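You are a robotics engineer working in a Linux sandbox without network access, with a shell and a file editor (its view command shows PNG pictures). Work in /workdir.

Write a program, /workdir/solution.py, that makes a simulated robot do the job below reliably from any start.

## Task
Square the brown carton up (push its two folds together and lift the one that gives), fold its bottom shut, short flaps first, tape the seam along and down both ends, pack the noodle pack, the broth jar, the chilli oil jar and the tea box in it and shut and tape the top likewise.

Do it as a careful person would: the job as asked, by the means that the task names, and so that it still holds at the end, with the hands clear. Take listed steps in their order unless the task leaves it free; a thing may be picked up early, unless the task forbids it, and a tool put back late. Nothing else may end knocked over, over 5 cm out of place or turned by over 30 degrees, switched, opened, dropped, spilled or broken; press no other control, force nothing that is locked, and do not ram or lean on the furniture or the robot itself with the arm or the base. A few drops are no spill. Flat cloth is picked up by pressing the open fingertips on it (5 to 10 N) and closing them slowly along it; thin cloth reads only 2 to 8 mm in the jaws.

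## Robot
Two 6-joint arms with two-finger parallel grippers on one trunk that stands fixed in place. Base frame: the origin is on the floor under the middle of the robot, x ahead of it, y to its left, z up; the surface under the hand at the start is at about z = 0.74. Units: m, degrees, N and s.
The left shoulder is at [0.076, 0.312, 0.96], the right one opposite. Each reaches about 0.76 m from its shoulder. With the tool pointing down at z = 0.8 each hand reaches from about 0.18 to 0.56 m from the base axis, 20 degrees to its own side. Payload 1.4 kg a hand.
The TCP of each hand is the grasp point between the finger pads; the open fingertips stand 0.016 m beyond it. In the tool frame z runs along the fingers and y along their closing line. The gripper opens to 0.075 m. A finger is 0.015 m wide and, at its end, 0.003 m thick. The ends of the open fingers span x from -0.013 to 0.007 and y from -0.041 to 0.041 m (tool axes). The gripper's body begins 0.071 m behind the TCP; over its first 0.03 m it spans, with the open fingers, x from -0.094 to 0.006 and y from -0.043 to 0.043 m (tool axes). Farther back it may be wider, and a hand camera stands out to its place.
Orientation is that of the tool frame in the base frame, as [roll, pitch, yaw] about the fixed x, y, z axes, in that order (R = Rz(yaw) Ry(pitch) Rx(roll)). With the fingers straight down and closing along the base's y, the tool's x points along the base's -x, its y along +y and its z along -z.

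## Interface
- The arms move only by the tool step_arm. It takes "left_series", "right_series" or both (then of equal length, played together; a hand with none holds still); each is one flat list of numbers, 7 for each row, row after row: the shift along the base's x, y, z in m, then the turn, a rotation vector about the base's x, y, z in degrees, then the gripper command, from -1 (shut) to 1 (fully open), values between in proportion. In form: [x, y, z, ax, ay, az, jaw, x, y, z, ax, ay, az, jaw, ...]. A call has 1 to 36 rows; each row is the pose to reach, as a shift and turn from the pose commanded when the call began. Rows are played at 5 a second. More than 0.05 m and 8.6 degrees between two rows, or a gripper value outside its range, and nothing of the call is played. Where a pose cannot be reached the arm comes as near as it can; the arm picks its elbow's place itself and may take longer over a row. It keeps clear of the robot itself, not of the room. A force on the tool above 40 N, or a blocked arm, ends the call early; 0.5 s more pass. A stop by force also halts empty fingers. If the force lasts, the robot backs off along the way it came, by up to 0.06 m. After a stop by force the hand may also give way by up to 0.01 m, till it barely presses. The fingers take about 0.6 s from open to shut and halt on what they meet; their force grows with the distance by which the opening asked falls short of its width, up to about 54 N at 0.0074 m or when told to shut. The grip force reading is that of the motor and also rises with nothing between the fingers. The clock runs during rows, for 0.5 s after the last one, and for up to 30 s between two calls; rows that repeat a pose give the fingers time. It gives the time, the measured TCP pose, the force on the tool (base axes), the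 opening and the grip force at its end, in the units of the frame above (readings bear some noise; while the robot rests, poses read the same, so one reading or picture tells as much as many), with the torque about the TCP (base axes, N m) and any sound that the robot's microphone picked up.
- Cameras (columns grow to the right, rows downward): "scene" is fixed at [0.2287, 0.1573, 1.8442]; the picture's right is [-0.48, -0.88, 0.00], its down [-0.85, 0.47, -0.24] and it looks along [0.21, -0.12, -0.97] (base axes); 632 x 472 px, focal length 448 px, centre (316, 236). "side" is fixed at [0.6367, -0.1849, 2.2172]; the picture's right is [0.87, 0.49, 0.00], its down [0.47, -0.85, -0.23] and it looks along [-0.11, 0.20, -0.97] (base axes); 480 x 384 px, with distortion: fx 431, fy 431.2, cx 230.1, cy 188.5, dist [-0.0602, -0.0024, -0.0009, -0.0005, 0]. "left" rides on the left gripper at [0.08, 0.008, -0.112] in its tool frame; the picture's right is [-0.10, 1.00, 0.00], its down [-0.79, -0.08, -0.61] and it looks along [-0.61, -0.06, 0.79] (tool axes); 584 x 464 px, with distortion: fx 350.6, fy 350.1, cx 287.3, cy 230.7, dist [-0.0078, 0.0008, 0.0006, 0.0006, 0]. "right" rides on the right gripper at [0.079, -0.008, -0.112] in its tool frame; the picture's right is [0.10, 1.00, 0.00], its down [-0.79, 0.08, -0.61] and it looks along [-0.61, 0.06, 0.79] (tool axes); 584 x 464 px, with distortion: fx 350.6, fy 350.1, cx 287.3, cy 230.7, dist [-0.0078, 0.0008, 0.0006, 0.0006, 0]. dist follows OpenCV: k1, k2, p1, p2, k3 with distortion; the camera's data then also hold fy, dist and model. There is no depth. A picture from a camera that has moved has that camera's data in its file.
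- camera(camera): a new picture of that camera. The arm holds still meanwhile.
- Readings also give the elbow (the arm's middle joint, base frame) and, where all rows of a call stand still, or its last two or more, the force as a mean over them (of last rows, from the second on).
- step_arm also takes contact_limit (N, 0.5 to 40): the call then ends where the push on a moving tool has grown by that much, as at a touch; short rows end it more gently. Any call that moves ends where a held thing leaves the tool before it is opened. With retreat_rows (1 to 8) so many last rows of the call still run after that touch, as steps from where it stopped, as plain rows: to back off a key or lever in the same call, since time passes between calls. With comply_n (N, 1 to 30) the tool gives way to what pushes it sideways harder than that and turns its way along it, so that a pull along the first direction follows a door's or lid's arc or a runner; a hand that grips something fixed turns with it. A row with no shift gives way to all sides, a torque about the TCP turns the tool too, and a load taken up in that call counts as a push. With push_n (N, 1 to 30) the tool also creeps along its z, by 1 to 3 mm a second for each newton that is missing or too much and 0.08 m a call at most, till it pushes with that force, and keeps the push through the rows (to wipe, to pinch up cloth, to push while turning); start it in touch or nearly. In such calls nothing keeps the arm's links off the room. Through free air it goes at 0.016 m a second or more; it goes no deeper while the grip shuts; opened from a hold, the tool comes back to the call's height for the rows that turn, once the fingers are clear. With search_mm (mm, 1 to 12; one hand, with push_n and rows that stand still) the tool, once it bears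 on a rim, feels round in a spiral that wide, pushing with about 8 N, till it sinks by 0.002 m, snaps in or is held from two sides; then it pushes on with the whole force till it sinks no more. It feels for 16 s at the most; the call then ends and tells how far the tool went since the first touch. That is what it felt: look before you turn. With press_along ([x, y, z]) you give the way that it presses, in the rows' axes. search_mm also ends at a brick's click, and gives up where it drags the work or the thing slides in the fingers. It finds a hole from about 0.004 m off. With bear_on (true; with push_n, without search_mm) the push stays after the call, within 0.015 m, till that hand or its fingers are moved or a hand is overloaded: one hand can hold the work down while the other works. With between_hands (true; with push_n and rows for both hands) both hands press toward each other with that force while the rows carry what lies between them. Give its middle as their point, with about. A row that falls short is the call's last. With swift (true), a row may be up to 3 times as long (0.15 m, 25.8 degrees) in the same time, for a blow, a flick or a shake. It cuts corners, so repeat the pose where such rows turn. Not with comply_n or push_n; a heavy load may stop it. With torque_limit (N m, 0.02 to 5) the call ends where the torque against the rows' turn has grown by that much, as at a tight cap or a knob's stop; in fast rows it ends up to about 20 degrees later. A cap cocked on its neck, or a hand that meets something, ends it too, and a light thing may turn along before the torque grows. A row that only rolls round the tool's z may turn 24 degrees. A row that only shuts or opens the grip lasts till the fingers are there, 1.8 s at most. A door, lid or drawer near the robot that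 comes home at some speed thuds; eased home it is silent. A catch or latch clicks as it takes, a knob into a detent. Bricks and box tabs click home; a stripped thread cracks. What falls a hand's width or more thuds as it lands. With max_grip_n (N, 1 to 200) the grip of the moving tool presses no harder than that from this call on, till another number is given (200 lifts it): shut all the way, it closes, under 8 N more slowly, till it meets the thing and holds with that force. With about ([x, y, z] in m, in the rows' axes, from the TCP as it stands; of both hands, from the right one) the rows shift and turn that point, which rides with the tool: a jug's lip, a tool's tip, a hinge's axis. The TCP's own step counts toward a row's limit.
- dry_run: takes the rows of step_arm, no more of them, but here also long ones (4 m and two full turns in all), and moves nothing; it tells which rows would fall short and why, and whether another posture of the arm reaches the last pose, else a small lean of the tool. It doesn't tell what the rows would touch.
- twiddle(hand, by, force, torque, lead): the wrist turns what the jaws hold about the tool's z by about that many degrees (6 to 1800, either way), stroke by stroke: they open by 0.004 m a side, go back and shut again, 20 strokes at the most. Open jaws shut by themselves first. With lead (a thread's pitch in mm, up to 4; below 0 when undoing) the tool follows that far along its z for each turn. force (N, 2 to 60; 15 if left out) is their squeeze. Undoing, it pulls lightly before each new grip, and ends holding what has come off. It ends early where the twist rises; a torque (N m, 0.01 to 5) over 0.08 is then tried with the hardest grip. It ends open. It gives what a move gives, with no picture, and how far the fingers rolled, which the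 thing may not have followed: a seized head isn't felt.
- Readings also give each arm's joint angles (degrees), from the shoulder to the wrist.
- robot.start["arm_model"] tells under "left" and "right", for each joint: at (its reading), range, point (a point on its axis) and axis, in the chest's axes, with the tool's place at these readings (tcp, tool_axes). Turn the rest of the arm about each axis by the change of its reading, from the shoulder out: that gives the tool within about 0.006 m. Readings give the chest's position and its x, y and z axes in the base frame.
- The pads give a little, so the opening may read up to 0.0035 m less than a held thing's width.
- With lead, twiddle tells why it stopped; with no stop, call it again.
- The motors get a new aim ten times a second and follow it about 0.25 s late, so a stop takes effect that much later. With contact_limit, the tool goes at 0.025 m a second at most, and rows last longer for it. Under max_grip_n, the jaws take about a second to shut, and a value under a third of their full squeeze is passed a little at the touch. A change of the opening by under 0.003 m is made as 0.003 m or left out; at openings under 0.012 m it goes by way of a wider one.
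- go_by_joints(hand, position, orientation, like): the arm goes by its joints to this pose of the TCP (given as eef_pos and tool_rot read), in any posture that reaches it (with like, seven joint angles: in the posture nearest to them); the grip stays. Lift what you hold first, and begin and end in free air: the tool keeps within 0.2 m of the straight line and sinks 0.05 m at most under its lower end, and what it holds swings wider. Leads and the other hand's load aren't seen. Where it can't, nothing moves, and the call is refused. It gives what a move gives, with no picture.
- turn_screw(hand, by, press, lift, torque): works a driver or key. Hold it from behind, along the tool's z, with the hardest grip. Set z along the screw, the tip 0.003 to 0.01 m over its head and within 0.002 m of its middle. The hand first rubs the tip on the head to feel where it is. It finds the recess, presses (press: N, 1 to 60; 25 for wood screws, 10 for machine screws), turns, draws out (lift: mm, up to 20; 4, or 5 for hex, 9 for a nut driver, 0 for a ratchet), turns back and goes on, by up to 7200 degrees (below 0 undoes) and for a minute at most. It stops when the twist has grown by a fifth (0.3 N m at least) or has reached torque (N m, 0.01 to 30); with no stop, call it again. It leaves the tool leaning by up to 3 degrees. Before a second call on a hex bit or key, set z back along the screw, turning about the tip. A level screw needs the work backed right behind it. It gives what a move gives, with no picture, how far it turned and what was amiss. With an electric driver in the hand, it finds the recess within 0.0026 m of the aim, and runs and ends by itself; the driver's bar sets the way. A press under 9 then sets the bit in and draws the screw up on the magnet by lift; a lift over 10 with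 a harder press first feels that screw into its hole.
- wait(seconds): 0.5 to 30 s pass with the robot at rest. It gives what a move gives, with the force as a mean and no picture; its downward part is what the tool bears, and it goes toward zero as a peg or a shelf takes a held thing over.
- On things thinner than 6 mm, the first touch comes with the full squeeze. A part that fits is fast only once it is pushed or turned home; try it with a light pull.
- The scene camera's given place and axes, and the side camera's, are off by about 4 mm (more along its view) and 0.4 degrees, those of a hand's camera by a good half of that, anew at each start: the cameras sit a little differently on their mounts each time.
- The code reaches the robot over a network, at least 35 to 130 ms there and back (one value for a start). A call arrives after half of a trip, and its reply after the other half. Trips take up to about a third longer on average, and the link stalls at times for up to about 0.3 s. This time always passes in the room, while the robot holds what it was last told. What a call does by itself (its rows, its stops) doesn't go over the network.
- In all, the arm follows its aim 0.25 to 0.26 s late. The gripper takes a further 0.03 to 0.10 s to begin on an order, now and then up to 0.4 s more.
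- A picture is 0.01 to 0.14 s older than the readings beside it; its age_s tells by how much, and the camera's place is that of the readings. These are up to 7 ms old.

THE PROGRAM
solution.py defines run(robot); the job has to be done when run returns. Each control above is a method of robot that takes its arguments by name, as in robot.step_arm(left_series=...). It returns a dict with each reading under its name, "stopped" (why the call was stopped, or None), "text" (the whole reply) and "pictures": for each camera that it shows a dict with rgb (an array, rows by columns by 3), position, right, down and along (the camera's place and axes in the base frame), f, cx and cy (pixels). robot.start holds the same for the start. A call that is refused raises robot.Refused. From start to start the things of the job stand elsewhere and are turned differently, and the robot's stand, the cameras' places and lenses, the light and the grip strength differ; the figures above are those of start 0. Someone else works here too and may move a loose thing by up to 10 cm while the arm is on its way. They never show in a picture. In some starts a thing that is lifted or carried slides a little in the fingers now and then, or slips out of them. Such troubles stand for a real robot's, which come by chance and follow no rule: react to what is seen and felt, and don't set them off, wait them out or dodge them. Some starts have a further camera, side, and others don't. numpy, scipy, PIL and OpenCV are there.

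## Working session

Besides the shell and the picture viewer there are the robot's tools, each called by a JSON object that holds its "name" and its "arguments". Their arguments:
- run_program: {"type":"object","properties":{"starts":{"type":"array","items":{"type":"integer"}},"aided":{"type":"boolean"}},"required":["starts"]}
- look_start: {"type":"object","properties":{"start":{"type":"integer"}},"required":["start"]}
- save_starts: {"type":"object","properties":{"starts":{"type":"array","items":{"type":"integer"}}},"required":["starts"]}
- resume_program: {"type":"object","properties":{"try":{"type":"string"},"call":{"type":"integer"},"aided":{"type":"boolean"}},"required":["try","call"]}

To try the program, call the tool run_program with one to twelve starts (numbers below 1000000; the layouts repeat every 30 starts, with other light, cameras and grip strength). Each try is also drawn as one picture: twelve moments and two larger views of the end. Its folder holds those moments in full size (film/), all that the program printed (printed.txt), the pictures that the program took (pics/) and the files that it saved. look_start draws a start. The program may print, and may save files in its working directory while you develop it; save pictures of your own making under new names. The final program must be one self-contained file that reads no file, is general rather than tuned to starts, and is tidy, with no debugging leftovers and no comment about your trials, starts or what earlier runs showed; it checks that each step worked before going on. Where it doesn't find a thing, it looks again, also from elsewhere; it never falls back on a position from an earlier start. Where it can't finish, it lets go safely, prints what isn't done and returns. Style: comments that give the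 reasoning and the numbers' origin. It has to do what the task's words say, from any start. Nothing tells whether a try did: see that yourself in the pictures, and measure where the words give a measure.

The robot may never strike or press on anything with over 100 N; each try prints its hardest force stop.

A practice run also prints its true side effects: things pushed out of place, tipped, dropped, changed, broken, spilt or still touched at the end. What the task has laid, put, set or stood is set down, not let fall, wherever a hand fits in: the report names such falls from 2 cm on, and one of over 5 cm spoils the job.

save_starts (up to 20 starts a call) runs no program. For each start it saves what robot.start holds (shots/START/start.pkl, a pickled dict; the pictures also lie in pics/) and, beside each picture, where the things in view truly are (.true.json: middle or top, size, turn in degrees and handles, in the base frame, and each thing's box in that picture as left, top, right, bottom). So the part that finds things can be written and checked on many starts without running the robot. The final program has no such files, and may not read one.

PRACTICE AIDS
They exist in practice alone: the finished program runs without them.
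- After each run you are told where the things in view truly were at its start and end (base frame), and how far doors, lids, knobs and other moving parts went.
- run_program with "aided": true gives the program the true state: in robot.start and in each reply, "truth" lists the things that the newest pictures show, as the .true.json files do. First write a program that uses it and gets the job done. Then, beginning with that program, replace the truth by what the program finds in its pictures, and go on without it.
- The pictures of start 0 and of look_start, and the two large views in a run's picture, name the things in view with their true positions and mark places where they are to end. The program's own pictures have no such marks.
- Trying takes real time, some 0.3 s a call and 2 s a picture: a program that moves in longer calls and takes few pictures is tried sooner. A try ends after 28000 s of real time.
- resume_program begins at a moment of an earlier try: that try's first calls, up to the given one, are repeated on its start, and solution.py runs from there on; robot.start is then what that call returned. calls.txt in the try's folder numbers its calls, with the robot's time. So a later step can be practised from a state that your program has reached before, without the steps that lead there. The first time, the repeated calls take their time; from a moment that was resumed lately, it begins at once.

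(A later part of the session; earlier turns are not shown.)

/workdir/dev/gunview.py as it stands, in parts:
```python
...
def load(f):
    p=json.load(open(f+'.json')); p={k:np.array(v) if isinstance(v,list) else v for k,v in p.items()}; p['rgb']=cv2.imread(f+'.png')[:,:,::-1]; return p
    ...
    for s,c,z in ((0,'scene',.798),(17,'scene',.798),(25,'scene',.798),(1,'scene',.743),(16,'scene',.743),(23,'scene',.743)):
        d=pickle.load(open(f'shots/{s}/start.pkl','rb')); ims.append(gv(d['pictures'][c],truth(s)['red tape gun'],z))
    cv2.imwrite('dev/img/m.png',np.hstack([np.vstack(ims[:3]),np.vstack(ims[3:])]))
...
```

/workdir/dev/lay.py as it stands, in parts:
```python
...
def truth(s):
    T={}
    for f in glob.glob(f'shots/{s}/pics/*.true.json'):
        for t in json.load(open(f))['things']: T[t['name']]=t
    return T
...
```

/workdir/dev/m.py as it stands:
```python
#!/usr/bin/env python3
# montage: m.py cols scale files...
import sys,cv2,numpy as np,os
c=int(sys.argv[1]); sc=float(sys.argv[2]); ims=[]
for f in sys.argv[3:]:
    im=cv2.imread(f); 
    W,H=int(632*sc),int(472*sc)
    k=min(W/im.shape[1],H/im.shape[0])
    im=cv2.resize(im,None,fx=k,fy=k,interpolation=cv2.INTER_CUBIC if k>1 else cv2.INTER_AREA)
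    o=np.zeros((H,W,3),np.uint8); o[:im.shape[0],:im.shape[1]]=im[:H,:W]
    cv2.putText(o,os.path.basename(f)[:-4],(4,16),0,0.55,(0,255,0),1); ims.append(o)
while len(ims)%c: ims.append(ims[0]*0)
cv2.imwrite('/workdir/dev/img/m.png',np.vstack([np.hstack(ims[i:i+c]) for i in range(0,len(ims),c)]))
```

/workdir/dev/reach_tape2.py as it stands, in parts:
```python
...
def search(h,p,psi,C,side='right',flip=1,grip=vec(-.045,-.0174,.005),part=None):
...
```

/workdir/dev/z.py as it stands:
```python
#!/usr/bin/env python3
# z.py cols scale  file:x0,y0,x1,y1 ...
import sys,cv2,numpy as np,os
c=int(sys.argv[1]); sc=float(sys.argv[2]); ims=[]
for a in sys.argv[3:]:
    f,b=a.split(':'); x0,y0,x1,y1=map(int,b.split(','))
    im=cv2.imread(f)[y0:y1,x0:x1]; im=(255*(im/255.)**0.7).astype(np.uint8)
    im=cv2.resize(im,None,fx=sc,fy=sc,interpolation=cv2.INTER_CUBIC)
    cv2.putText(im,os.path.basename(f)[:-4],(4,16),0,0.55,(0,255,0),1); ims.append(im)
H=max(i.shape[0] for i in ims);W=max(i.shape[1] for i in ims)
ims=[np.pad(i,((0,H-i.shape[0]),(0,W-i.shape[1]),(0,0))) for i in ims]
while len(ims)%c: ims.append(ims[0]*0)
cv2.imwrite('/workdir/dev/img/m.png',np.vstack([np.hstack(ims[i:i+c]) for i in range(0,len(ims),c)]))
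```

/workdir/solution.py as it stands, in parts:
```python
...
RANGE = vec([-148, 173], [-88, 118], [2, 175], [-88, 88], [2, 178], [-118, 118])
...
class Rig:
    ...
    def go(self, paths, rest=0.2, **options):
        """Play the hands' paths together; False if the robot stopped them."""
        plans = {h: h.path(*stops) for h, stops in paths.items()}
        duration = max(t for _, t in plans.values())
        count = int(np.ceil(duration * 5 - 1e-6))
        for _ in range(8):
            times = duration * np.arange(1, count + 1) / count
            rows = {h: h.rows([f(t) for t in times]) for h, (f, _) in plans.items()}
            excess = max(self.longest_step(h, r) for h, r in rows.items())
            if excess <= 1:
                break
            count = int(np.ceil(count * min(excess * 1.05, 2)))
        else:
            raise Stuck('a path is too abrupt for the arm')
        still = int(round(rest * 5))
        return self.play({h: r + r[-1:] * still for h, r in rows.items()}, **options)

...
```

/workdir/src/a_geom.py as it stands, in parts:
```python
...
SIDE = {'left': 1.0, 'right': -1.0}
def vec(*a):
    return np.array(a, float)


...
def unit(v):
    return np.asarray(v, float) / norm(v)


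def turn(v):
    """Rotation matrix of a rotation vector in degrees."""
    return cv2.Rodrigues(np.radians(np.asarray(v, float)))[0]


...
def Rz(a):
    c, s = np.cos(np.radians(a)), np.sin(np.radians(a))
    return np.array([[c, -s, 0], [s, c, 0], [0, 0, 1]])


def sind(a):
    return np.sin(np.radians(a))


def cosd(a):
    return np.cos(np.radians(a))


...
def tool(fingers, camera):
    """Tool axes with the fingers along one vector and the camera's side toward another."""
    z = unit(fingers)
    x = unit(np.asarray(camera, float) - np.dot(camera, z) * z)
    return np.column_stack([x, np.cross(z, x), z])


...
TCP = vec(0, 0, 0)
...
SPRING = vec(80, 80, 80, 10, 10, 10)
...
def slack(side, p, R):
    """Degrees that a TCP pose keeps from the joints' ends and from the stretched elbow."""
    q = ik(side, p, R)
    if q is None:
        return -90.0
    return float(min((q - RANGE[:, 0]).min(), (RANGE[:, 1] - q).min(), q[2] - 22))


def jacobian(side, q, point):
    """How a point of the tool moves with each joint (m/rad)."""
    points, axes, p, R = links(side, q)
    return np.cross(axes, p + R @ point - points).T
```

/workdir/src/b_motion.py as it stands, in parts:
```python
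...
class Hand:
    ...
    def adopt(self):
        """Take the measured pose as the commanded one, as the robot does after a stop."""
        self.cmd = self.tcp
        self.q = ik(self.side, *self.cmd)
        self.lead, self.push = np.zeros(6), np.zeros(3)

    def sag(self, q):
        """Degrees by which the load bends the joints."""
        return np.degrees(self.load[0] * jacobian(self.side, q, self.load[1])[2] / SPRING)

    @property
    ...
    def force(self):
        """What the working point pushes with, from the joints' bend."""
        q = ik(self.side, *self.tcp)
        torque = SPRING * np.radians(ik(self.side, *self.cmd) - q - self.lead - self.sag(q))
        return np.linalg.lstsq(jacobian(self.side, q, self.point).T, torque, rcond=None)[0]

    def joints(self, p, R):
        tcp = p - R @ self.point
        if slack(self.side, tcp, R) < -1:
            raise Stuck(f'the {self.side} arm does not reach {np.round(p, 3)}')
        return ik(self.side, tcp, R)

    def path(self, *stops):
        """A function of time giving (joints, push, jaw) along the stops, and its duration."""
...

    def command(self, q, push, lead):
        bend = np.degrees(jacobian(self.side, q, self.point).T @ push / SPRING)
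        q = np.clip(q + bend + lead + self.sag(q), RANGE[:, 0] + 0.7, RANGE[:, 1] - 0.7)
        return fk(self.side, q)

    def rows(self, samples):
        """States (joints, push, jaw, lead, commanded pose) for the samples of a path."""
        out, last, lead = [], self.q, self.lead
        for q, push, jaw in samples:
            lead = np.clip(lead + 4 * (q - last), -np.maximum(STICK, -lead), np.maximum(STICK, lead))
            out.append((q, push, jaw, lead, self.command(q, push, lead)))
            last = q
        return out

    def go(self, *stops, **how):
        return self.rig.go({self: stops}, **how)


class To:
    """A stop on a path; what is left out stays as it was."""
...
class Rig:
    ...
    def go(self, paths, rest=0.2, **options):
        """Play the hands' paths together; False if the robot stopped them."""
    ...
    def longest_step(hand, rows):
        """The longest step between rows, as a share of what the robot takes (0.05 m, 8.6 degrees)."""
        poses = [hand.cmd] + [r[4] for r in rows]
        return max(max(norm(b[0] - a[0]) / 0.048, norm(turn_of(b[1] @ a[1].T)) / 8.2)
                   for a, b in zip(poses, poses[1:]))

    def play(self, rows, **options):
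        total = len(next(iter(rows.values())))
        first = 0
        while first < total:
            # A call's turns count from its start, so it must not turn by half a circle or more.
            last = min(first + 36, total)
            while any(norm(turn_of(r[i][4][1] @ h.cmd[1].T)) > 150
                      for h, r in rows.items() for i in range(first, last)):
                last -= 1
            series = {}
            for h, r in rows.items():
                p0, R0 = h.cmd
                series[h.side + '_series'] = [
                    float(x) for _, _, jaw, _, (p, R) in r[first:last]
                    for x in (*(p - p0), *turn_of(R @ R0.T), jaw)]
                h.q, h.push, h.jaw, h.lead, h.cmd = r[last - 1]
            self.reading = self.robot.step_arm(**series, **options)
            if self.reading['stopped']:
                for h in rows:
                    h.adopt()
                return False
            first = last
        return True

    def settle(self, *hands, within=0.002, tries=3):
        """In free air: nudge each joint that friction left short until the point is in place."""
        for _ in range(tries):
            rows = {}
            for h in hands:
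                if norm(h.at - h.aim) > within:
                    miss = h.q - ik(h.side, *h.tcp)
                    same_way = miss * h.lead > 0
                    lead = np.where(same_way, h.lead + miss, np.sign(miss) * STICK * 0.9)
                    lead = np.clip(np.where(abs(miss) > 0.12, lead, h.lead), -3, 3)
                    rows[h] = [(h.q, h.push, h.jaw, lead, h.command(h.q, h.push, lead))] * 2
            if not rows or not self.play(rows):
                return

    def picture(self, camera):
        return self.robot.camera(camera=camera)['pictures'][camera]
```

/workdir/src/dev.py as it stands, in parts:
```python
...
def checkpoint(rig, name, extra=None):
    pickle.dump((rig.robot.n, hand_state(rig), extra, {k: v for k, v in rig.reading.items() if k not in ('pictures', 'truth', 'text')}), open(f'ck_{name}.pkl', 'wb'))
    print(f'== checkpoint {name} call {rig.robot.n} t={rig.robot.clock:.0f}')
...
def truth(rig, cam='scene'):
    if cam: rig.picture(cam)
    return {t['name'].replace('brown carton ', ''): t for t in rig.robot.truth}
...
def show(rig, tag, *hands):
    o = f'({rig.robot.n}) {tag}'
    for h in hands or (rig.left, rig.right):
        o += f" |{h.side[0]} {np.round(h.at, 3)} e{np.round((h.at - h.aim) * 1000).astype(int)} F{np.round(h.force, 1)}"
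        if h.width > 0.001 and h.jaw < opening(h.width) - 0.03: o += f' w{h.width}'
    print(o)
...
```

{"name": "run_program", "arguments": {"starts": [0], "aided": true}}

```text
start 0: the program ran to its end; ended at 57 s after 27 calls; force stops 0; side effects: kit gun is still touched; picture: runs/015_start0/film.png
truly, at the start (base frame, m): brown carton middle [0.494, 0.032, 0.742], turned -79.0 degrees; noodle pack middle [0.526, 0.315, 0.761], turned 98.0 degrees; brown carton inside top [0.455, 0.024, 0.813], turned -79.0 degrees; broth jar middle [0.611, -0.252, 0.773], turned -84.0 degrees; chilli oil jar middle [0.682, -0.185, 0.769], turned -12.0 degrees; tea box middle [0.739, 0.296, 0.77], turned -172.0 degrees; red tape gun middle [0.588, -0.437, 0.769], turned -8.0 degrees; brown carton right bottom flap middle [0.453, -0.16, 0.744], turned to -0.0 degrees (shut 90.0, open 0.0); brown carton back bottom flap middle [0.441, -0.121, 0.751], turned to 0.0 degrees (shut 90.0, open 0.0)
truly, at the end (base frame, m): brown carton middle [0.494, 0.032, 0.742], turned -79.0 degrees; noodle pack middle [0.526, 0.315, 0.761], turned 98.0 degrees; brown carton inside top [0.455, 0.024, 0.813], turned -79.0 degrees; broth jar middle [0.611, -0.252, 0.773], turned -84.0 degrees; chilli oil jar middle [0.682, -0.185, 0.769], turned -12.0 degrees; tea box middle [0.739, 0.296, 0.77], turned -172.0 degrees; red tape gun middle [0.465, -0.066, 0.905], turned -55.0 degrees; brown carton front bottom flap middle [0.414, 0.016, 0.742], turned to 0.0 degrees (shut 90.0, open 0.0); brown carton back bottom flap middle [0.441, -0.121, 0.75], turned to 0.2 degrees (shut 90.0, open 0.0); brown carton left bottom flap middle [0.41, 0.056, 0.748],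 turned to 0.0 degrees (shut 90.0, open 0.0); brown carton back wall middle [0.521, -0.105, 0.751], turned to 178.0 degrees (shut 90.0, open 0.0); brown carton left wall middle [0.486, 0.071, 0.748], turned to 2.0 degrees (shut 90.0, open 0.0); brown carton front top flap middle [0.574, 0.048, 0.742], turned to 0.0 degrees (shut 90.0, open 0.0); brown carton back top flap middle [0.601, -0.09, 0.751], turned to 0.0 degrees (shut 90.0, open 0.0); brown carton left top flap middle [0.562, 0.086, 0.748], turned to 0.0 degrees (shut 90.0, open 0.0); carton leaflet middle [0.837, -0.116, 0.873], turned -86.0 degrees
truly, parts that move: brown carton right bottom flap turns from 90 (shut) to 0 (open) degrees: -0 at the start, -0 to -0 on the way, 0 at the end; brown carton back bottom flap turns from 90 (shut) to 0 (open) degrees: 0 at the start, 0 to 0.2 on the way, 0.2 at the end; brown carton back wall turns from 90 (shut) to 0 (open) degrees: 178 at the start, 178 to 178 on the way, 178 at the end; brown carton back top flap turns from 90 (shut) to 0 (open) degrees: 0 at the start, 0 to 0 on the way, 0 at the end; brown carton front bottom flap turns from 90 (shut) to 0 (open) degrees: 0 at the start, 0 to 0 on the way, 0 at the end; brown carton left bottom flap turns from 90 (shut) to 0 (open) degrees: 0 at the start, 0 to 0 on the way, 0 at the end; brown carton left wall turns from 90 (shut) to 0 (open) degrees: 2 at the start, 2 to 2 on the way, 2 at the end; brown carton left top flap turns from 90 (shut) to 0 (open) degrees: 0 at the start, 0 to 0 on the way, 0 at the end
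(8) grip |r [ 0.537 -0.449  0.773] e[ 1 -2  0] F[ 0.5  0.3 -0.2] w0.0218
up [-17.1  61.6  39.8  72.8  88.5  -9.2] [ 0.18 -2.05 -2.95 -0.1  -0.    0.07]
(array([ 0.575, -0.433,  0.844]), -10.0, 5)
turned [-18.8  22.9 103.5  54.1  98.6  76. ] [ 0.15 -1.68 -1.88 -0.08  0.19  0.03]
(array([ 0.402, -0.443,  0.854]), -97.0, 4)
(11) down |r [ 0.395 -0.4    0.772] e[-5  0  0] F[ 0.6  0.5 -0.2] w0.0218
[ 0.407 -0.45   0.769] -98.0 0
(20) grip2 |r [ 0.398 -0.398  0.773] e[1 0 0] F[-0.3  0.1  0.5] w0.0218
up [ -2.3  20.2 100.   63.  101.6 -83.7] [ 0.13 -1.37 -1.21  0.04  0.57 -0.06]
(array([ 0.399, -0.44 ,  0.901]), -101.0, 4)
phi90 [ 60.   30.5 139.9 -73.  119.2 -87.2] [-0.08 -1.7  -1.36 -0.92  0.13 -0.5 ]
(22)  |r [ 0.524 -0.103  0.892] e[ -6  -3 -38] F[1.1 0.3 4.1] w0.0218
(array([ 0.431, -0.007,  0.932]), -45.0, 82)
phi45 [ 41.8   5.9 134.9 -32.4  96.8 -42.6] [-0.12 -2.46 -1.82 -0.83  0.08 -0.35]
(23)  |r [ 0.5   -0.115  0.803] e[-30 -15 -47] F[-1.3 -0.3  5.8] w0.0218
(array([ 0.466, -0.066,  0.928]), -57.0, 80)
phi0 [ 10.1  13.7 108.3  -7.2  57.6 -10.2] [ 0.04 -1.6  -2.01 -0.73 -0.19 -0.01]
(24)  |r [ 0.498 -0.109  0.818] e[-32  -9 -32] F[1.2 0.6 3.4] w0.0218
(array([ 0.542, -0.145,  0.95 ]), -177.0, 82)
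phi-30 [-3.3 36.  87.8 -6.2 38.5 11.6] [ 0.24 -1.57 -2.03 -0.47 -0.38  0.19]
(25)  |r [ 0.517 -0.106  0.826] e[-13  -6 -24] F[2.3 1.4 3.4] w0.0218
(array([ 0.596, -0.189,  0.918]), 142.0, 84)
phi45 [ 42.    9.9 138.2 -40.3  96.6 -42.6] [-0.34 -1.39 -1.9  -0.83  0.12 -0.35]
(26)  |r [ 0.499 -0.113  0.779] e[-31 -13 -41] F[2.2 0.4 2.4] w0.0218
(array([ 0.465, -0.066,  0.905]), -55.0, 81)
== checkpoint gun call 27 t=57
```

```bash
cd /workdir && cat > dev/fitload.py <<'EOF'
exec(open('/workdir/src/a_geom.py').read())
import pickle
B=pickle.load(open('runs/015_start0/bend.pkl','rb'))
GRIP=vec(-.05,-.0174,.004)
T1=tool(vec(sind(10),0,-cosd(10)),-X);T2=tool(vec(sind(15),0,-cosd(15)),X)
def res(x):
    o=[]
    for i,(q,t) in enumerate(B):
        T=T1 if i<2 else T2
        o+=list((x[0]*jacobian('right',q,T.T@(x[1:]-GRIP))[2]-t)/np.sqrt(SPRING))
    return np.array(o)
r=least_squares(res,[4,0,0,0]); print(r.x, np.round(r.fun.reshape(-1,6)*np.sqrt(SPRING),2))
EOF
python3 dev/fitload.py
```

```text
[ 4.65884902  0.00864807 -0.00954391  0.02381977] [[-0.18 -0.38  1.59 -0.08 -0.07 -0.07]
 [-0.15  0.08  0.75  0.03 -0.02 -0.02]
 [-0.13 -0.11  0.15  0.03  0.06  0.08]
 [ 0.08 -0.15  0.14  0.16 -0.03  0.01]
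 [ 0.12  0.5  -0.01 -0.07  0.06 -0.  ]
 [-0.04 -0.55  0.14 -0.02  0.06  0.01]
 [-0.24 -0.71  0.47  0.02  0.09  0.04]
 [ 0.34 -0.56  0.16 -0.07  0.02 -0.01]]
```

View /workdir/runs/015_start0/film.png

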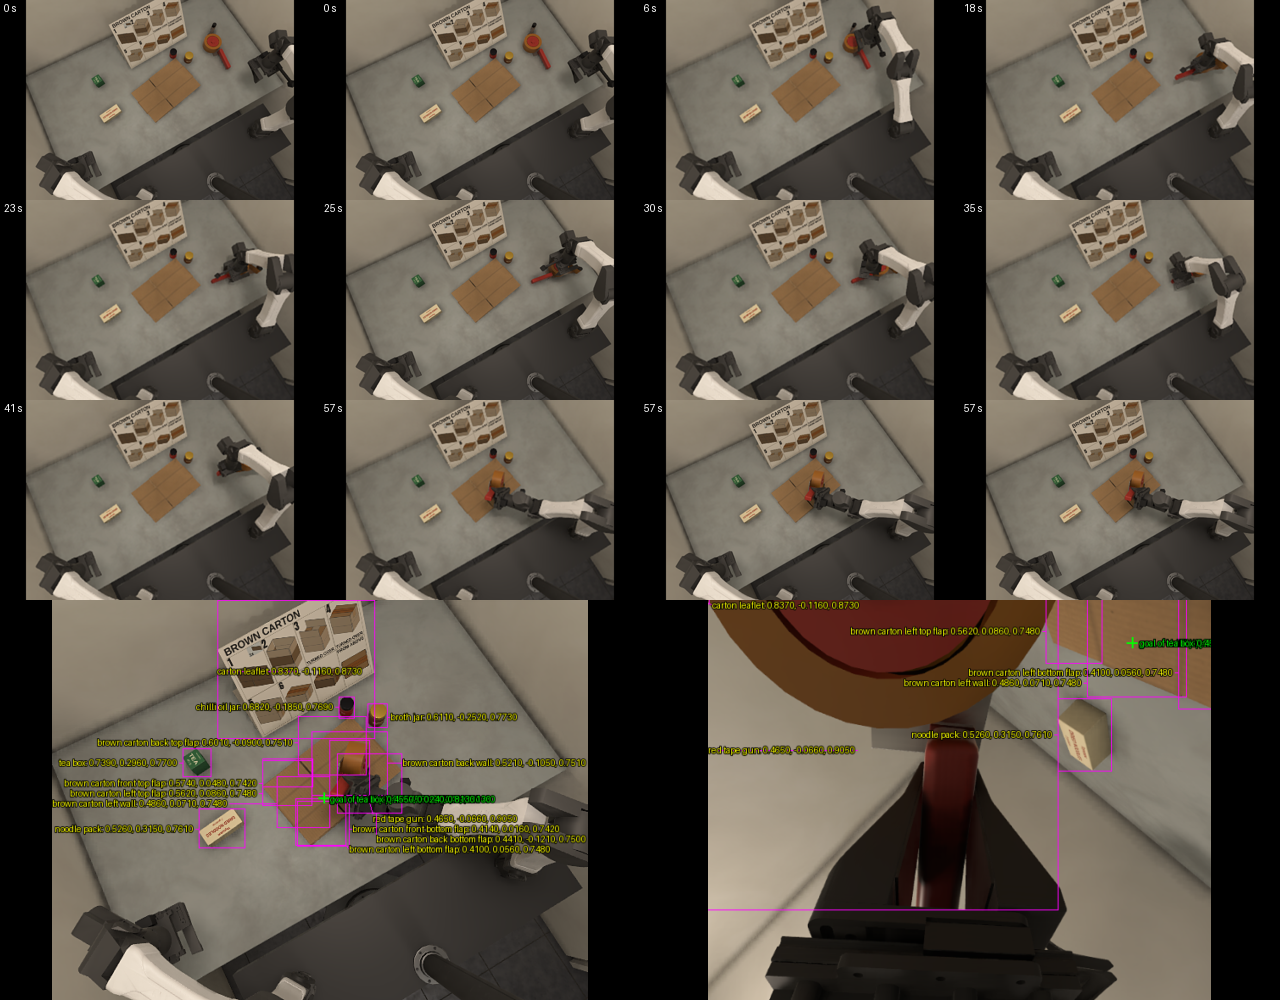

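```bash
cd /workdir && cat >> src/dev.py <<'EOF'
def lookat(side,eye,target,near=None):
    """tool pose (TCP) whose camera is at eye and sees target in the upper middle; best slack"""
    cam=vec(.08,.008*SIDE[side],-.112); ax=unit(vec(-.61*.6,0,.79)); best=None
    a=unit(target-eye); F0=tool(ax,X)
    for r in range(0,360,10):
        F=tool(a,turn(r*a)@np.cross(a,vec(.01,1,.02))); Rt=F@F0.T; p=eye-Rt@cam; s=slack(side,p,Rt)
        if best is None or s>best[0]: best=(s,p,Rt)
    return best
EOF
cat > src/t2.py <<'EOF'
ROLLER=vec(.141,-.05,0); GRIP=vec(-.05,-.0174,.004)
def gun_axes(d,phi):
    gx=-Z*cosd(phi)-d*sind(phi); gz=np.cross(Z,d); return np.column_stack([gx,np.cross(gz,gx),gz])
def gun(rig):
    t=truth(rig,None); g=t['red tape gun']; return g['centre'],g['yaw'],g['tilt'],t.get('inside',{}).get('top')
def main(rig, T):
    L,R=rig.left,rig.right
    R.load=(4.3,T.T@(vec(.012,-.005,.005)-GRIP)); d=Rz(135)@X
    A=vec(.57,-.11,.765); 
    s,p,Rt=lookat('left',vec(.50,.16,.93),vec(.53,-.07,.77)); print(s); L.point=TCP
    rig.go({R:[To(A+.05*Z,gun_axes(d,30)@T)],L:[To(p,Rt,by_joints=True,jaw=1)]}); rig.settle(R); show(rig,'over',R); truth(rig); print(gun(rig))
    rig.picture('left')
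    R.go(To(A,speed=.04),To(push=-8*Z),rest=1); show(rig,'press',R); rig.picture('left')
    for k in (.03,.06,.10,.14):
        R.go(To(A+k*d,push=-8*Z+2*d,speed=.04),rest=.6); show(rig,f'run{k}',R); print(gun(rig))
    rig.picture('left'); truth(rig)
    checkpoint(rig,'laid',T)
    B=R.at
    for phi in (0,-20,-35,-45,-55):
        R.go(To(B,gun_axes(d,phi)@T,push=-6*Z),rest=.6); show(rig,f'phi{phi}',R)
        if phi in (-35,-55): rig.picture('left')
    R.go(To(B+.03*Z+.03*d,push=0*Z,speed=.04),rest=.6); show(rig,'lift',R); rig.picture('left')
    R.go(To(B+.1*Z+.05*d,gun_axes(d,0)@T,speed=.06),rest=.6); show(rig,'lift',R); rig.picture('left'); truth(rig); print(gun(rig)); print([k for k in truth(rig,None)])
EOF
./mk t2.py 015 gun
```

```text
resume 015_start0 27
```

{"name": "resume_program", "arguments": {"try": "runs/015_start0", "call": 27, "aided": true}}

```text
start 0: the program ran to its end; ended at 57 s after 0 calls; force stops 0; side effects: kit gun is still touched; picture: runs/016_start0/film.png
truly, at the start (base frame, m): brown carton middle [0.494, 0.032, 0.742], turned -79.0 degrees; noodle pack middle [0.526, 0.315, 0.761], turned 98.0 degrees; brown carton inside top [0.455, 0.024, 0.813], turned -79.0 degrees; broth jar middle [0.611, -0.252, 0.773], turned -84.0 degrees; chilli oil jar middle [0.682, -0.185, 0.769], turned -12.0 degrees; tea box middle [0.739, 0.296, 0.77], turned -172.0 degrees; red tape gun middle [0.588, -0.437, 0.769], turned -8.0 degrees; brown carton right bottom flap middle [0.453, -0.16, 0.744], turned to -0.0 degrees (shut 90.0, open 0.0); brown carton back bottom flap middle [0.441, -0.121, 0.751], turned to 0.0 degrees (shut 90.0, open 0.0)
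truly, at the end (base frame, m): brown carton middle [0.494, 0.032, 0.742], turned -79.0 degrees; noodle pack middle [0.526, 0.315, 0.761], turned 98.0 degrees; brown carton inside top [0.455, 0.024, 0.813], turned -79.0 degrees; broth jar middle [0.611, -0.252, 0.773], turned -84.0 degrees; chilli oil jar middle [0.682, -0.185, 0.769], turned -12.0 degrees; tea box middle [0.739, 0.296, 0.77], turned -172.0 degrees; red tape gun middle [0.465, -0.066, 0.905], turned -55.0 degrees; brown carton front bottom flap middle [0.414, 0.016, 0.742], turned to 0.0 degrees (shut 90.0, open 0.0); brown carton back bottom flap middle [0.441, -0.121, 0.75], turned to 0.2 degrees (shut 90.0, open 0.0); brown carton left bottom flap middle [0.41, 0.056, 0.748], turned to 0.0 degrees (shut 90.0, open 0.0); brown carton back wall middle [0.521, -0.105, 0.751], turned to 178.0 degrees (shut 90.0, open 0.0); brown carton left wall middle [0.486, 0.071, 0.748], turned to 2.0 degrees (shut 90.0, open 0.0); brown carton front top flap middle [0.574, 0.048, 0.742], turned to 0.0 degrees (shut 90.0, open 0.0); brown carton back top flap middle [0.601, -0.09, 0.751], turned to 0.0 degrees (shut 90.0, open 0.0); brown carton left top flap middle [0.562, 0.086, 0.748], turned to 0.0 degrees (shut 90.0, open 0.0); carton leaflet middle [0.837, -0.116, 0.873], turned -86.0 degrees
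truly, parts that move: brown carton right bottom flap turns from 90 (shut) to 0 (open) degrees: -0 at the start, -0 to -0 on the way, 0 at the end; brown carton back bottom flap turns from 90 (shut) to 0 (open) degrees: 0 at the start, 0 to 0.2 on the way, 0.2 at the end; brown carton back wall turns from 90 (shut) to 0 (open) degrees: 178 at the start, 178 to 178 on the way, 178 at the end; brown carton back top flap turns from 90 (shut) to 0 (open) degrees: 0 at the start, 0 to 0 on the way, 0 at the end; brown carton front bottom flap turns from 90 (shut) to 0 (open) degrees: 0 at the start, 0 to 0 on the way, 0 at the end; brown carton left bottom flap turns from 90 (shut) to 0 (open) degrees: 0 at the start, 0 to 0 on the way, 0 at the end; brown carton left wall turns from 90 (shut) to 0 (open) degrees: 2 at the start, 2 to 2 on the way, 2 at the end; brown carton left top flap turns from 90 (shut) to 0 (open) degrees: 0 at the start, 0 to 0 on the way, 0 at the end
50.30104391365424
  File "solution.py", line 404, in run
    try: main(rig, extra)
         ~~~~^^^^^^^^^^^^
  File "solution.py", line 432, in main
    rig.go({R:[To(A+.05*Z,gun_axes(d,30)@T)],L:[To(p,Rt,by_joints=True,jaw=1)]}); rig.settle(R); show(rig,'over',R); truth(rig); print(gun(rig))
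    ~~~~~~^^^^^^^^^^^^^^^^^^^^^^^^^^^^^^^^^^^^^^^^^^^^^^^^^^^^^^^^^^^^^^^^^^^^^^
  File "solution.py", line 300, in go
    raise Stuck('a path is too abrupt for the arm')
<run_path>.Stuck: a path is too abrupt for the arm
```

```bash
cd /workdir && cat dev/stub.py
```

```text
# kinematic stand-in for the robot: checks rows and reach offline
import sys,pickle,runpy,copy,numpy as np
from scipy.spatial.transform import Rotation as Rot
class Robot:
    class Refused(Exception): pass
    def __init__(s,st):
        s.start=pickle.load(open(f'/workdir/shots/{st}/start.pkl','rb')); s.d=copy.deepcopy(s.start)
    def step_arm(s,left_series=None,right_series=None,**k):
        for h,a in(('left',left_series),('right',right_series)):
            if a is None: continue
            a=np.array(a).reshape(-1,7); assert len(a)<=36
            z=np.vstack([np.zeros(7),a])
            assert np.linalg.norm(np.diff(z[:,:3],axis=0),axis=1).max()<=0.05,'step'
            r=Rot.from_rotvec(z[:,3:6],degrees=True)
            assert np.degrees((r[1:]*r[:-1].inv()).magnitude()).max()<=8.6,'turn'
            s.d[h+'_eef_pos']=list(np.array(s.d[h+'_eef_pos'])+a[-1,:3])
            s.d[h+'_tool_rot']=list((r[-1]*Rot.from_euler('xyz',s.d[h+'_tool_rot'],degrees=True)).as_euler('xyz',degrees=True))
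            s.d[h+'_width']=(a[-1,6]+1)*0.0375
        return dict(s.d)
    def camera(s,camera): return dict(s.d)
    def wait(s,seconds): return dict(s.d)
if __name__=='__main__':
    import os; os.makedirs('/tmp/stub',exist_ok=True); os.chdir('/tmp/stub')
    runpy.run_path('/workdir/solution.py')['run'](Robot(int(sys.argv[1]) if len(sys.argv)>1 else 0))
```

```bash
cd /workdir && python3 - <<'EOF'
p='/workdir/src/b_motion.py'; s=open(p).read()
s=s.replace("""        self.lead, self.push = np.zeros(6), np.zeros(3)

    def sag(self, q):
        \"\"\"Degrees by which the load bends the joints.\"\"\"
        return np.degrees(self.load[0] * jacobian(self.side, q, self.load[1])[2] / SPRING)
""","""        self.lead, self.sag, self.push = np.zeros(6), np.zeros(6), np.zeros(3)

    def droop(self, q):
        \"\"\"Degrees by which the load bends the joints.\"\"\"
        return np.degrees(self.load[0] * jacobian(self.side, q, self.load[1])[2] / SPRING)
""")
s=s.replace("- self.lead - self.sag(q))","- self.lead - self.droop(q))")
s=s.replace("""    def command(self, q, push, lead):""","""    def command(self, q, push, lead, sag):""")
s=s.replace("q + bend + lead + self.sag(q), RANGE","q + bend + lead + sag, RANGE")
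s=s.replace('''        """States (joints, push, jaw, lead, commanded pose) for the samples of a path."""
        out, last, lead = [], self.q, self.lead
''','''        """States (joints, push, jaw, lead, sag, commanded pose) for the samples of a path."""
        out, last, lead = [], self.q, self.lead
        missing = self.sag - self.droop(self.q)         # a new load is taken up over a few rows
''')
s=s.replace("""            out.append((q, push, jaw, lead, self.command(q, push, lead)))
""","""            missing = missing - np.clip(missing, -2, 2)
            sag = self.droop(q) + missing
            out.append((q, push, jaw, lead, sag, self.command(q, push, lead, sag)))
""")
s=s.replace("[r[4] for r in rows]","[r[-1] for r in rows]").replace("r[i][4][1]","r[i][-1][1]").replace("for _, _, jaw, _, (p, R) in","for _, _, jaw, _, _, (p, R) in").replace("h.q, h.push, h.jaw, h.lead, h.cmd = r","h.q, h.push, h.jaw, h.lead, h.sag, h.cmd = r")
s=s.replace("rows[h] = [(h.q, h.push, h.jaw, lead, h.command(h.q, h.push, lead))] * 2","rows[h] = [(h.q, h.push, h.jaw, lead, h.sag, h.command(h.q, h.push, lead, h.sag))] * 2")
open(p,'w').write(s)
p='/workdir/dev/stub.py'; s=open(p).read()
s=s.replace("    def step_arm","""        import re,glob
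        m=re.search(r'# FROM (\\S+) (\\d+)',open('/workdir/solution.py').read())
        if m:
            T={}
            for n,name,k,e in pickle.load(open(m[1]+'/log.pkl','rb')):
                if n<=int(m[2]):
                    s.d.update({a:b for a,b in e.items() if a not in('cam','truth')}); T.update({t['name']:t for t in e.get('truth',[])})
            s.d['truth']=list(T.values()); s.d['stopped']=None; s.d['text']=''
        else:
            import json
            s.d['truth']=list({t['name']:t for f in glob.glob(f'/workdir/shots/{st}/pics/*.true.json') for t in json.load(open(f))['things']}.values())
        s.start=copy.deepcopy(s.d)
    def step_arm""")
open(p,'w').write(s)
p='/workdir/mk'; s=open(p).read()
s=s.replace("""s+=f'\\nRESUME="{b.hex()}"\\n'""","""s+=f'\\nRESUME="{b.hex()}"\\n# FROM {d} {pickle.loads(b)[0]}\\n'""")
open(p,'w').write(s)
EOF
./mk t2.py 015 gun; python3 dev/stub.py | tail -8
```

```text
resume 015_start0 27
         ~~~~^^^^^^^^^^^^
  File "/workdir/solution.py", line 435, in main
    rig.go({R:[To(A+.05*Z,gun_axes(d,30)@T)],L:[To(p,Rt,by_joints=True,jaw=1)]}); rig.settle(R); show(rig,'over',R); truth(rig); print(gun(rig))
    ~~~~~~^^^^^^^^^^^^^^^^^^^^^^^^^^^^^^^^^^^^^^^^^^^^^^^^^^^^^^^^^^^^^^^^^^^^^^
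  File "/workdir/solution.py", line 303, in go
    raise Stuck('a path is too abrupt for the arm')
<run_path>.Stuck: a path is too abrupt for the arm
```

```bash
cd /workdir && sed 's/            if excess <= 1:/            print(count,[self.longest_step(h, r) for h, r in rows.items()],[(h.q,r[0][0],r[-1][0]) for h,r in rows.items()])\n            if excess <= 1:/' -i solution.py && python3 dev/stub.py | head -4
```

```text
50.30104391365424
18 [1.356862679583761, 0.8344877277280115] [(array([ 41.7099,   8.8676, 136.8358, -45.0707,  97.3121, -44.6242]), array([ 34.5091,   8.917 , 131.5313, -38.7217,  88.9536, -39.4536]), array([ 26.2148,  11.6443, 123.3742, -31.8253,  79.1329, -33.3981])), (array([-36.0538,   4.456 ,  94.115 ,  81.2785,  90.3838, -35.4547]), array([-32.4162,   6.1421,  93.8073,  78.3102,  89.3265, -37.246 ]), array([ 29.4237,  34.8067,  88.5766,  27.8491,  71.3509, -67.699 ]))]
26 [1.248812164429022, 0.6181988850091465] [(array([ 41.7099,   8.8676, 136.8358, -45.0707,  97.3121, -44.6242]), array([ 36.6952,   8.6802, 133.2942, -40.5925,  91.5048, -41.0183]), array([ 26.2148,  11.6443, 123.3742, -31.8253,  79.1329, -33.3981])), (array([-36.0538,   4.456 ,  94.115 ,  81.2785,  90.3838, -35.4547]), array([-33.5355,   5.6233,  93.902 ,  79.2235,  89.6518, -36.6948]), array([ 29.4237,  34.8067,  88.5766,  27.8491,  71.3509, -67.699 ]))]
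35 [1.1683697898084218, 0.4893500097156681] [(array([ 41.7099,   8.8676, 136.8358, -45.0707,  97.3121, -44.6242]), array([ 37.974 ,   8.6316, 134.2616, -41.707 ,  92.9913, -41.9338]), array([ 26.2148,  11.6443, 123.3742, -31.8253,  79.1329, -33.3981])), (array([-36.0538,   4.456 ,  94.115 ,  81.2785,  90.3838, -35.4547]), array([-34.183 ,   5.3231,  93.9567,  79.7519,  89.84  , -36.3759]), array([ 29.4237,  34.8067,  88.5766,  27.8491,  71.3509, -67.699 ]))]
```

```bash
cd /workdir && sed -i 's/missing = missing - np.clip(missing, -2, 2)/missing = missing * max(0.0, 1 - 3 \/ (abs(missing).sum() + 1e-9))/' src/b_motion.py && ./mk t2.py 015 gun; python3 dev/stub.py | tail -8
```

```text
resume 015_start0 27
(43) phi-20 |r [ 0.379 -0.035  0.669] e[-18 -16 -32] F[-8.  -3.5 16.7]
(44) phi-35 |r [ 0.39  -0.037  0.668] e[ -8 -18 -33] F[-6.1 -0.7 15.5]
(46) phi-45 |r [ 0.393 -0.037  0.665] e[ -5 -19 -36] F[-5.4  1.  16.5]
(47) phi-55 |r [ 0.393 -0.037  0.662] e[ -5 -19 -39] F[-5.2  2.3 19.3]
(49) lift |r [ 0.361 -0.003  0.735] e[-16  -5   4] F[-2.9  1.7 15.8]
(51) lift |r [0.37  0.036 0.828] e[ 7 19 27] F[ 4.4 10.4 -8.6]
([0.465, -0.066, 0.905], -55.0, 81, [0.455, 0.024, 0.813])
['brown carton', 'noodle pack', 'inside', 'broth jar', 'chilli oil jar', 'tea box', 'red tape gun', 'right bottom flap', 'back bottom flap', 'back wall', 'back top flap', 'carton leaflet', 'front bottom flap', 'left bottom flap', 'left wall', 'left top flap', 'front top flap']
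```

{"name": "resume_program", "arguments": {"try": "runs/015_start0", "call": 27, "aided": true}}

```text
start 0: the program ran to its end; ended at 91 s after 24 calls; force stops 0; side effects: kit gun is still touched; picture: runs/017_start0/film.png
truly, at the start (base frame, m): brown carton middle [0.494, 0.032, 0.742], turned -79.0 degrees; noodle pack middle [0.526, 0.315, 0.761], turned 98.0 degrees; brown carton inside top [0.455, 0.024, 0.813], turned -79.0 degrees; broth jar middle [0.611, -0.252, 0.773], turned -84.0 degrees; chilli oil jar middle [0.682, -0.185, 0.769], turned -12.0 degrees; tea box middle [0.739, 0.296, 0.77], turned -172.0 degrees; red tape gun middle [0.588, -0.437, 0.769], turned -8.0 degrees; brown carton right bottom flap middle [0.453, -0.16, 0.744], turned to -0.0 degrees (shut 90.0, open 0.0); brown carton back bottom flap middle [0.441, -0.121, 0.751], turned to 0.0 degrees (shut 90.0, open 0.0)
truly, at the end (base frame, m): noodle pack middle [0.526, 0.315, 0.761], turned 98.0 degrees; brown carton inside top [0.455, 0.024, 0.813], turned -79.0 degrees; broth jar middle [0.611, -0.252, 0.773], turned -84.0 degrees; chilli oil jar middle [0.682, -0.185, 0.769], turned -12.0 degrees; tea box middle [0.739, 0.296, 0.77], turned -172.0 degrees; red tape gun middle [0.491, -0.06, 1.007], turned -177.0 degrees; brown carton left wall middle [0.486, 0.071, 0.748], turned to 2.0 degrees (shut 90.0, open 0.0); brown carton left top flap middle [0.562, 0.086, 0.748], turned to 0.0 degrees (shut 90.0, open 0.0); brown carton front top flap middle [0.574, 0.048, 0.742], turned to 0.0 degrees (shut 90.0, open 0.0); brown carton left bottom flap middle [0.41, 0.056, 0.748], turned to 0.0 degrees (shut 90.0, open 0.0); brown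 carton front bottom flap middle [0.414, 0.016, 0.742], turned to 0.0 degrees (shut 90.0, open 0.0); brown carton back wall middle [0.521, -0.105, 0.751], turned to 178.0 degrees (shut 90.0, open 0.0); brown carton back top flap middle [0.601, -0.09, 0.75], turned to 0.4 degrees (shut 90.0, open 0.0); brown carton back bottom flap middle [0.441, -0.121, 0.75], turned to 0.2 degrees (shut 90.0, open 0.0); carton leaflet middle [0.837, -0.116, 0.873], turned -86.0 degrees
truly, parts that move: brown carton right bottom flap turns from 90 (shut) to 0 (open) degrees: -0 at the start, -0 to -0 on the way, -0 at the end; brown carton back bottom flap turns from 90 (shut) to 0 (open) degrees: 0 at the start, 0 to 0.2 on the way, 0.2 at the end; brown carton front bottom flap turns from 90 (shut) to 0 (open) degrees: 0 at the start, 0 to 0 on the way, 0 at the end; brown carton left bottom flap turns from 90 (shut) to 0 (open) degrees: 0 at the start, 0 to 0 on the way, 0 at the end; brown carton back wall turns from 90 (shut) to 0 (open) degrees: 178 at the start, 178 to 178 on the way, 178 at the end; brown carton left wall turns from 90 (shut) to 0 (open) degrees: 2 at the start, 2 to 2 on the way, 2 at the end; brown carton front top flap turns from 90 (shut) to 0 (open) degrees: 0 at the start, 0 to 0 on the way, 0 at the end; brown carton back top flap turns from 90 (shut) to 0 (open) degrees: 0 at the start, 0 to 0.4 on the way, 0.4 at the end
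50.30104391365424
(29) over |r [ 0.57  -0.109  0.816] e[0 1 1] F[-0.2 -0.1 -0.1] w0.0218
([0.545, -0.093, 0.953], -50.0, 88, [0.455, 0.024, 0.813])
(32) press |r [ 0.574 -0.106  0.771] e[4 4 6] F[ 0.7  0.1 -8.9] w0.0218
(34) run0.03 |r [ 0.554 -0.086  0.772] e[5 3 7] F[-1.8  1.7 -8.7] w0.0218
([0.531, -0.078, 0.913], -48.0, 89, [0.456, 0.022, 0.817])
(35) run0.06 |r [ 0.535 -0.071  0.773] e[ 7 -4  8] F[ -0.1   4.  -10.1] w0.0218
([0.513, -0.066, 0.913], -48.0, 90, [0.455, 0.024, 0.814])
(36) run0.1 |r [ 0.516 -0.067  0.773] e[ 17 -27   8] F[-4.5  5.6 -8.5] w0.0218
([0.496, -0.06, 0.913], -54.0, 90, [0.455, 0.024, 0.813])
(37) run0.14 |r [ 0.491 -0.053  0.773] e[ 20 -42   8] F[-5.2  6.9 -9.2] w0.0218
([0.473, -0.044, 0.913], -57.0, 90, [0.455, 0.024, 0.813])
== checkpoint laid call 39 t=76
(40) phi0 |r [ 0.492 -0.061  0.768] e[ 1 -9 -5] F[ 0.3  1.6 -6. ] w0.0218
(41) phi-20 |r [ 0.493 -0.063  0.762] e[  2 -11 -11] F[ 0.5  1.7 -5.1] w0.0218
(42) phi-35 |r [ 0.494 -0.062  0.757] e[  3  -9 -15] F[ 0.2  1.  -4.1] w0.0218
(44) phi-45 |r [ 0.51  -0.064  0.758] e[ 19 -11 -14] F[-0.4  0.9 -5.2] w0.0218
(45) phi-55 |r [ 0.514 -0.063  0.775] e[ 23 -10   2] F[-2.3  0.8 -9.1] w0.0218
(47) lift |r [ 0.475 -0.033  0.794] e[ 5 -2 -9] F[-0.5  0.1  2.5] w0.0218
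(49) lift |r [ 0.464 -0.019  0.875] e[ 8 -2  2] F[-2.6 -1.3  1.4] w0.0218
([0.491, -0.06, 1.007], -177.0, 87, [0.455, 0.024, 0.813])
['noodle pack', 'inside', 'broth jar', 'chilli oil jar', 'tea box', 'red tape gun', 'left wall', 'left top flap', 'front top flap', 'left bottom flap', 'front bottom flap', 'back wall', 'back top flap', 'back bottom flap', 'carton leaflet']
```

```bash
cd /workdir && ls runs/017_start0/*.jpg; python3 dev/m.py 3 0.8 runs/017_start0/c*_left.jpg runs/017_start0/c00{39,51}_scene.jpg
```

```text
runs/017_start0/c0030_scene.jpg
runs/017_start0/c0031_left.jpg
runs/017_start0/c0033_left.jpg
runs/017_start0/c0038_left.jpg
runs/017_start0/c0039_scene.jpg
runs/017_start0/c0043_left.jpg
runs/017_start0/c0046_left.jpg
runs/017_start0/c0048_left.jpg
runs/017_start0/c0050_left.jpg
runs/017_start0/c0051_scene.jpg
```

View /workdir/dev/img/m.png

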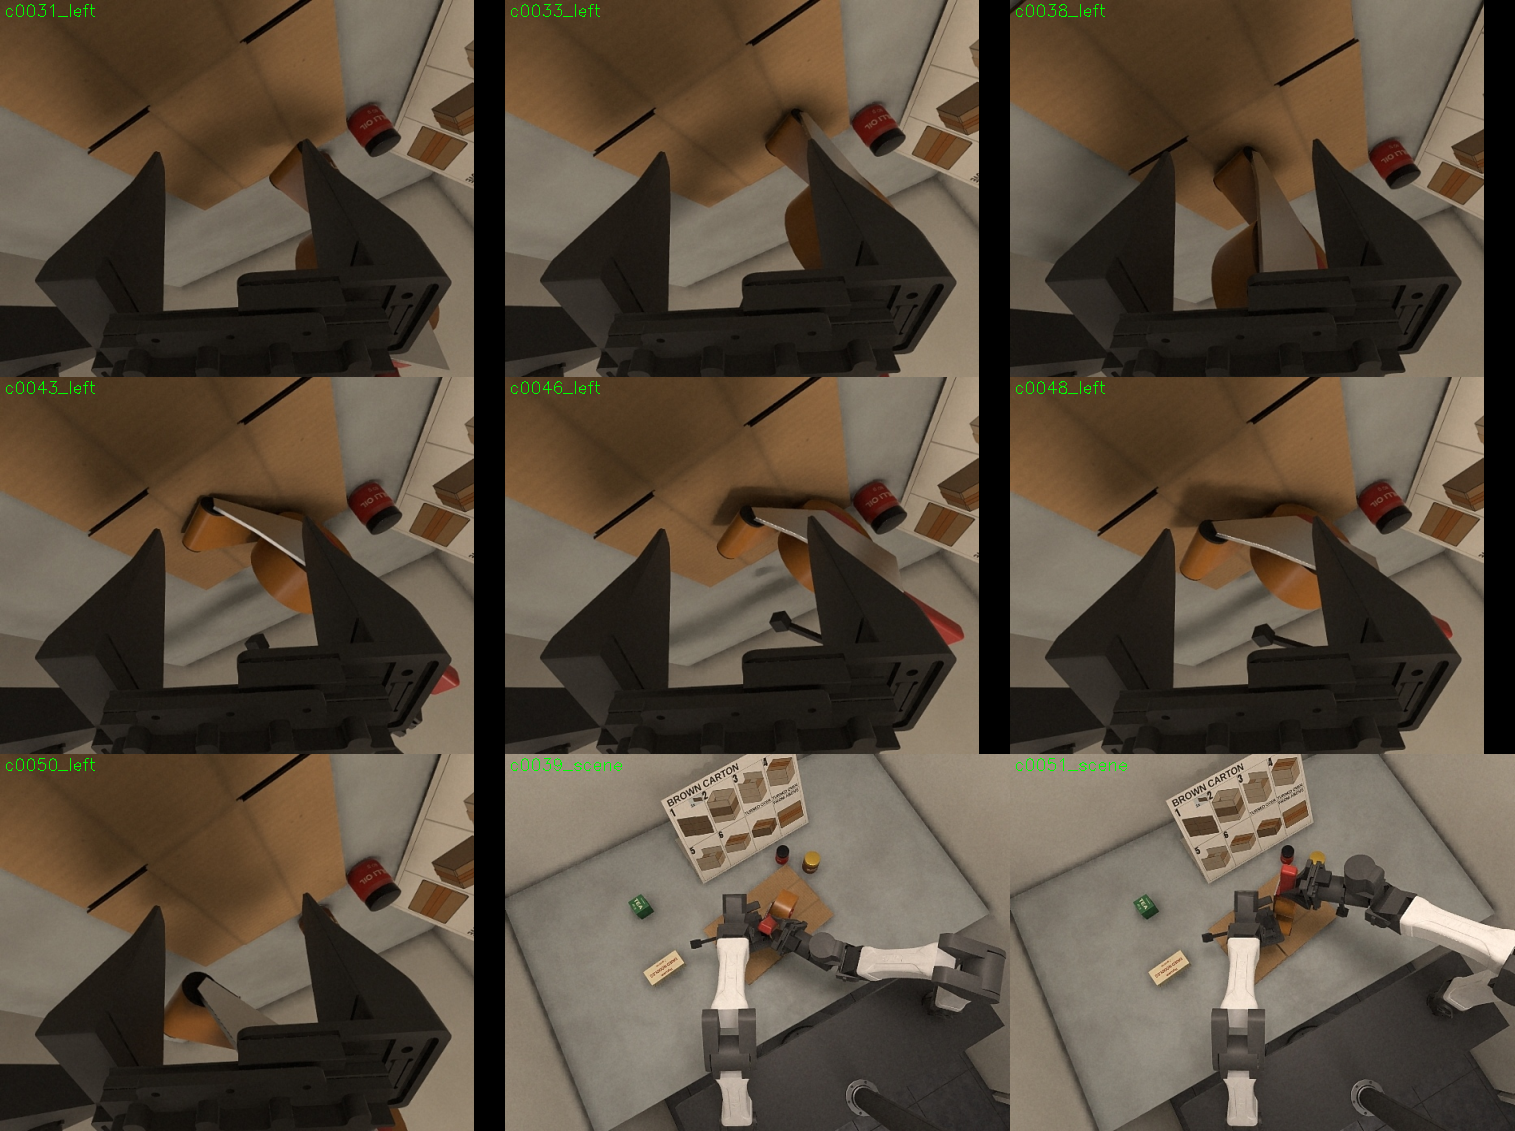

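```bash
cd /workdir && python3 - <<'EOF'
import sys,pickle,numpy as np,cv2
sys.path.insert(0,'dev'); from lay import *
best=[]
for s in range(30):
    d=pickle.load(open(f'shots/{s}/start.pkl','rb'))
    import glob,json
    for f in glob.glob(f'shots/{s}/pics/*.true.json'):
        for t in json.load(open(f))['things']:
            if 'leaflet' in t['name'] and 'box' in t:
                b=t['box']; best.append(((b[2]-b[0])*(b[3]-b[1]),f,b))
best.sort(reverse=True)
for b in best[:8]: print(b)
import os
os.system('python3 dev/z.py 2 2 '+' '.join(f"{f.replace('.true.json','.png')}:{max(b[0],0)},{max(b[1],0)},{b[2]},{b[3]}" for a,f,b in best[:4]))
EOF
```

```text
(57105, 'shots/22/pics/000_scene.true.json', [273, 0, 508, 243])
(56743, 'shots/22/pics/000_left.true.json', [84, 289, 401, 468])
(25704, 'shots/22/pics/000_side.true.json', [229, 238, 418, 374])
(12870, 'shots/22/pics/000_right.true.json', [488, 338, 587, 468])
```

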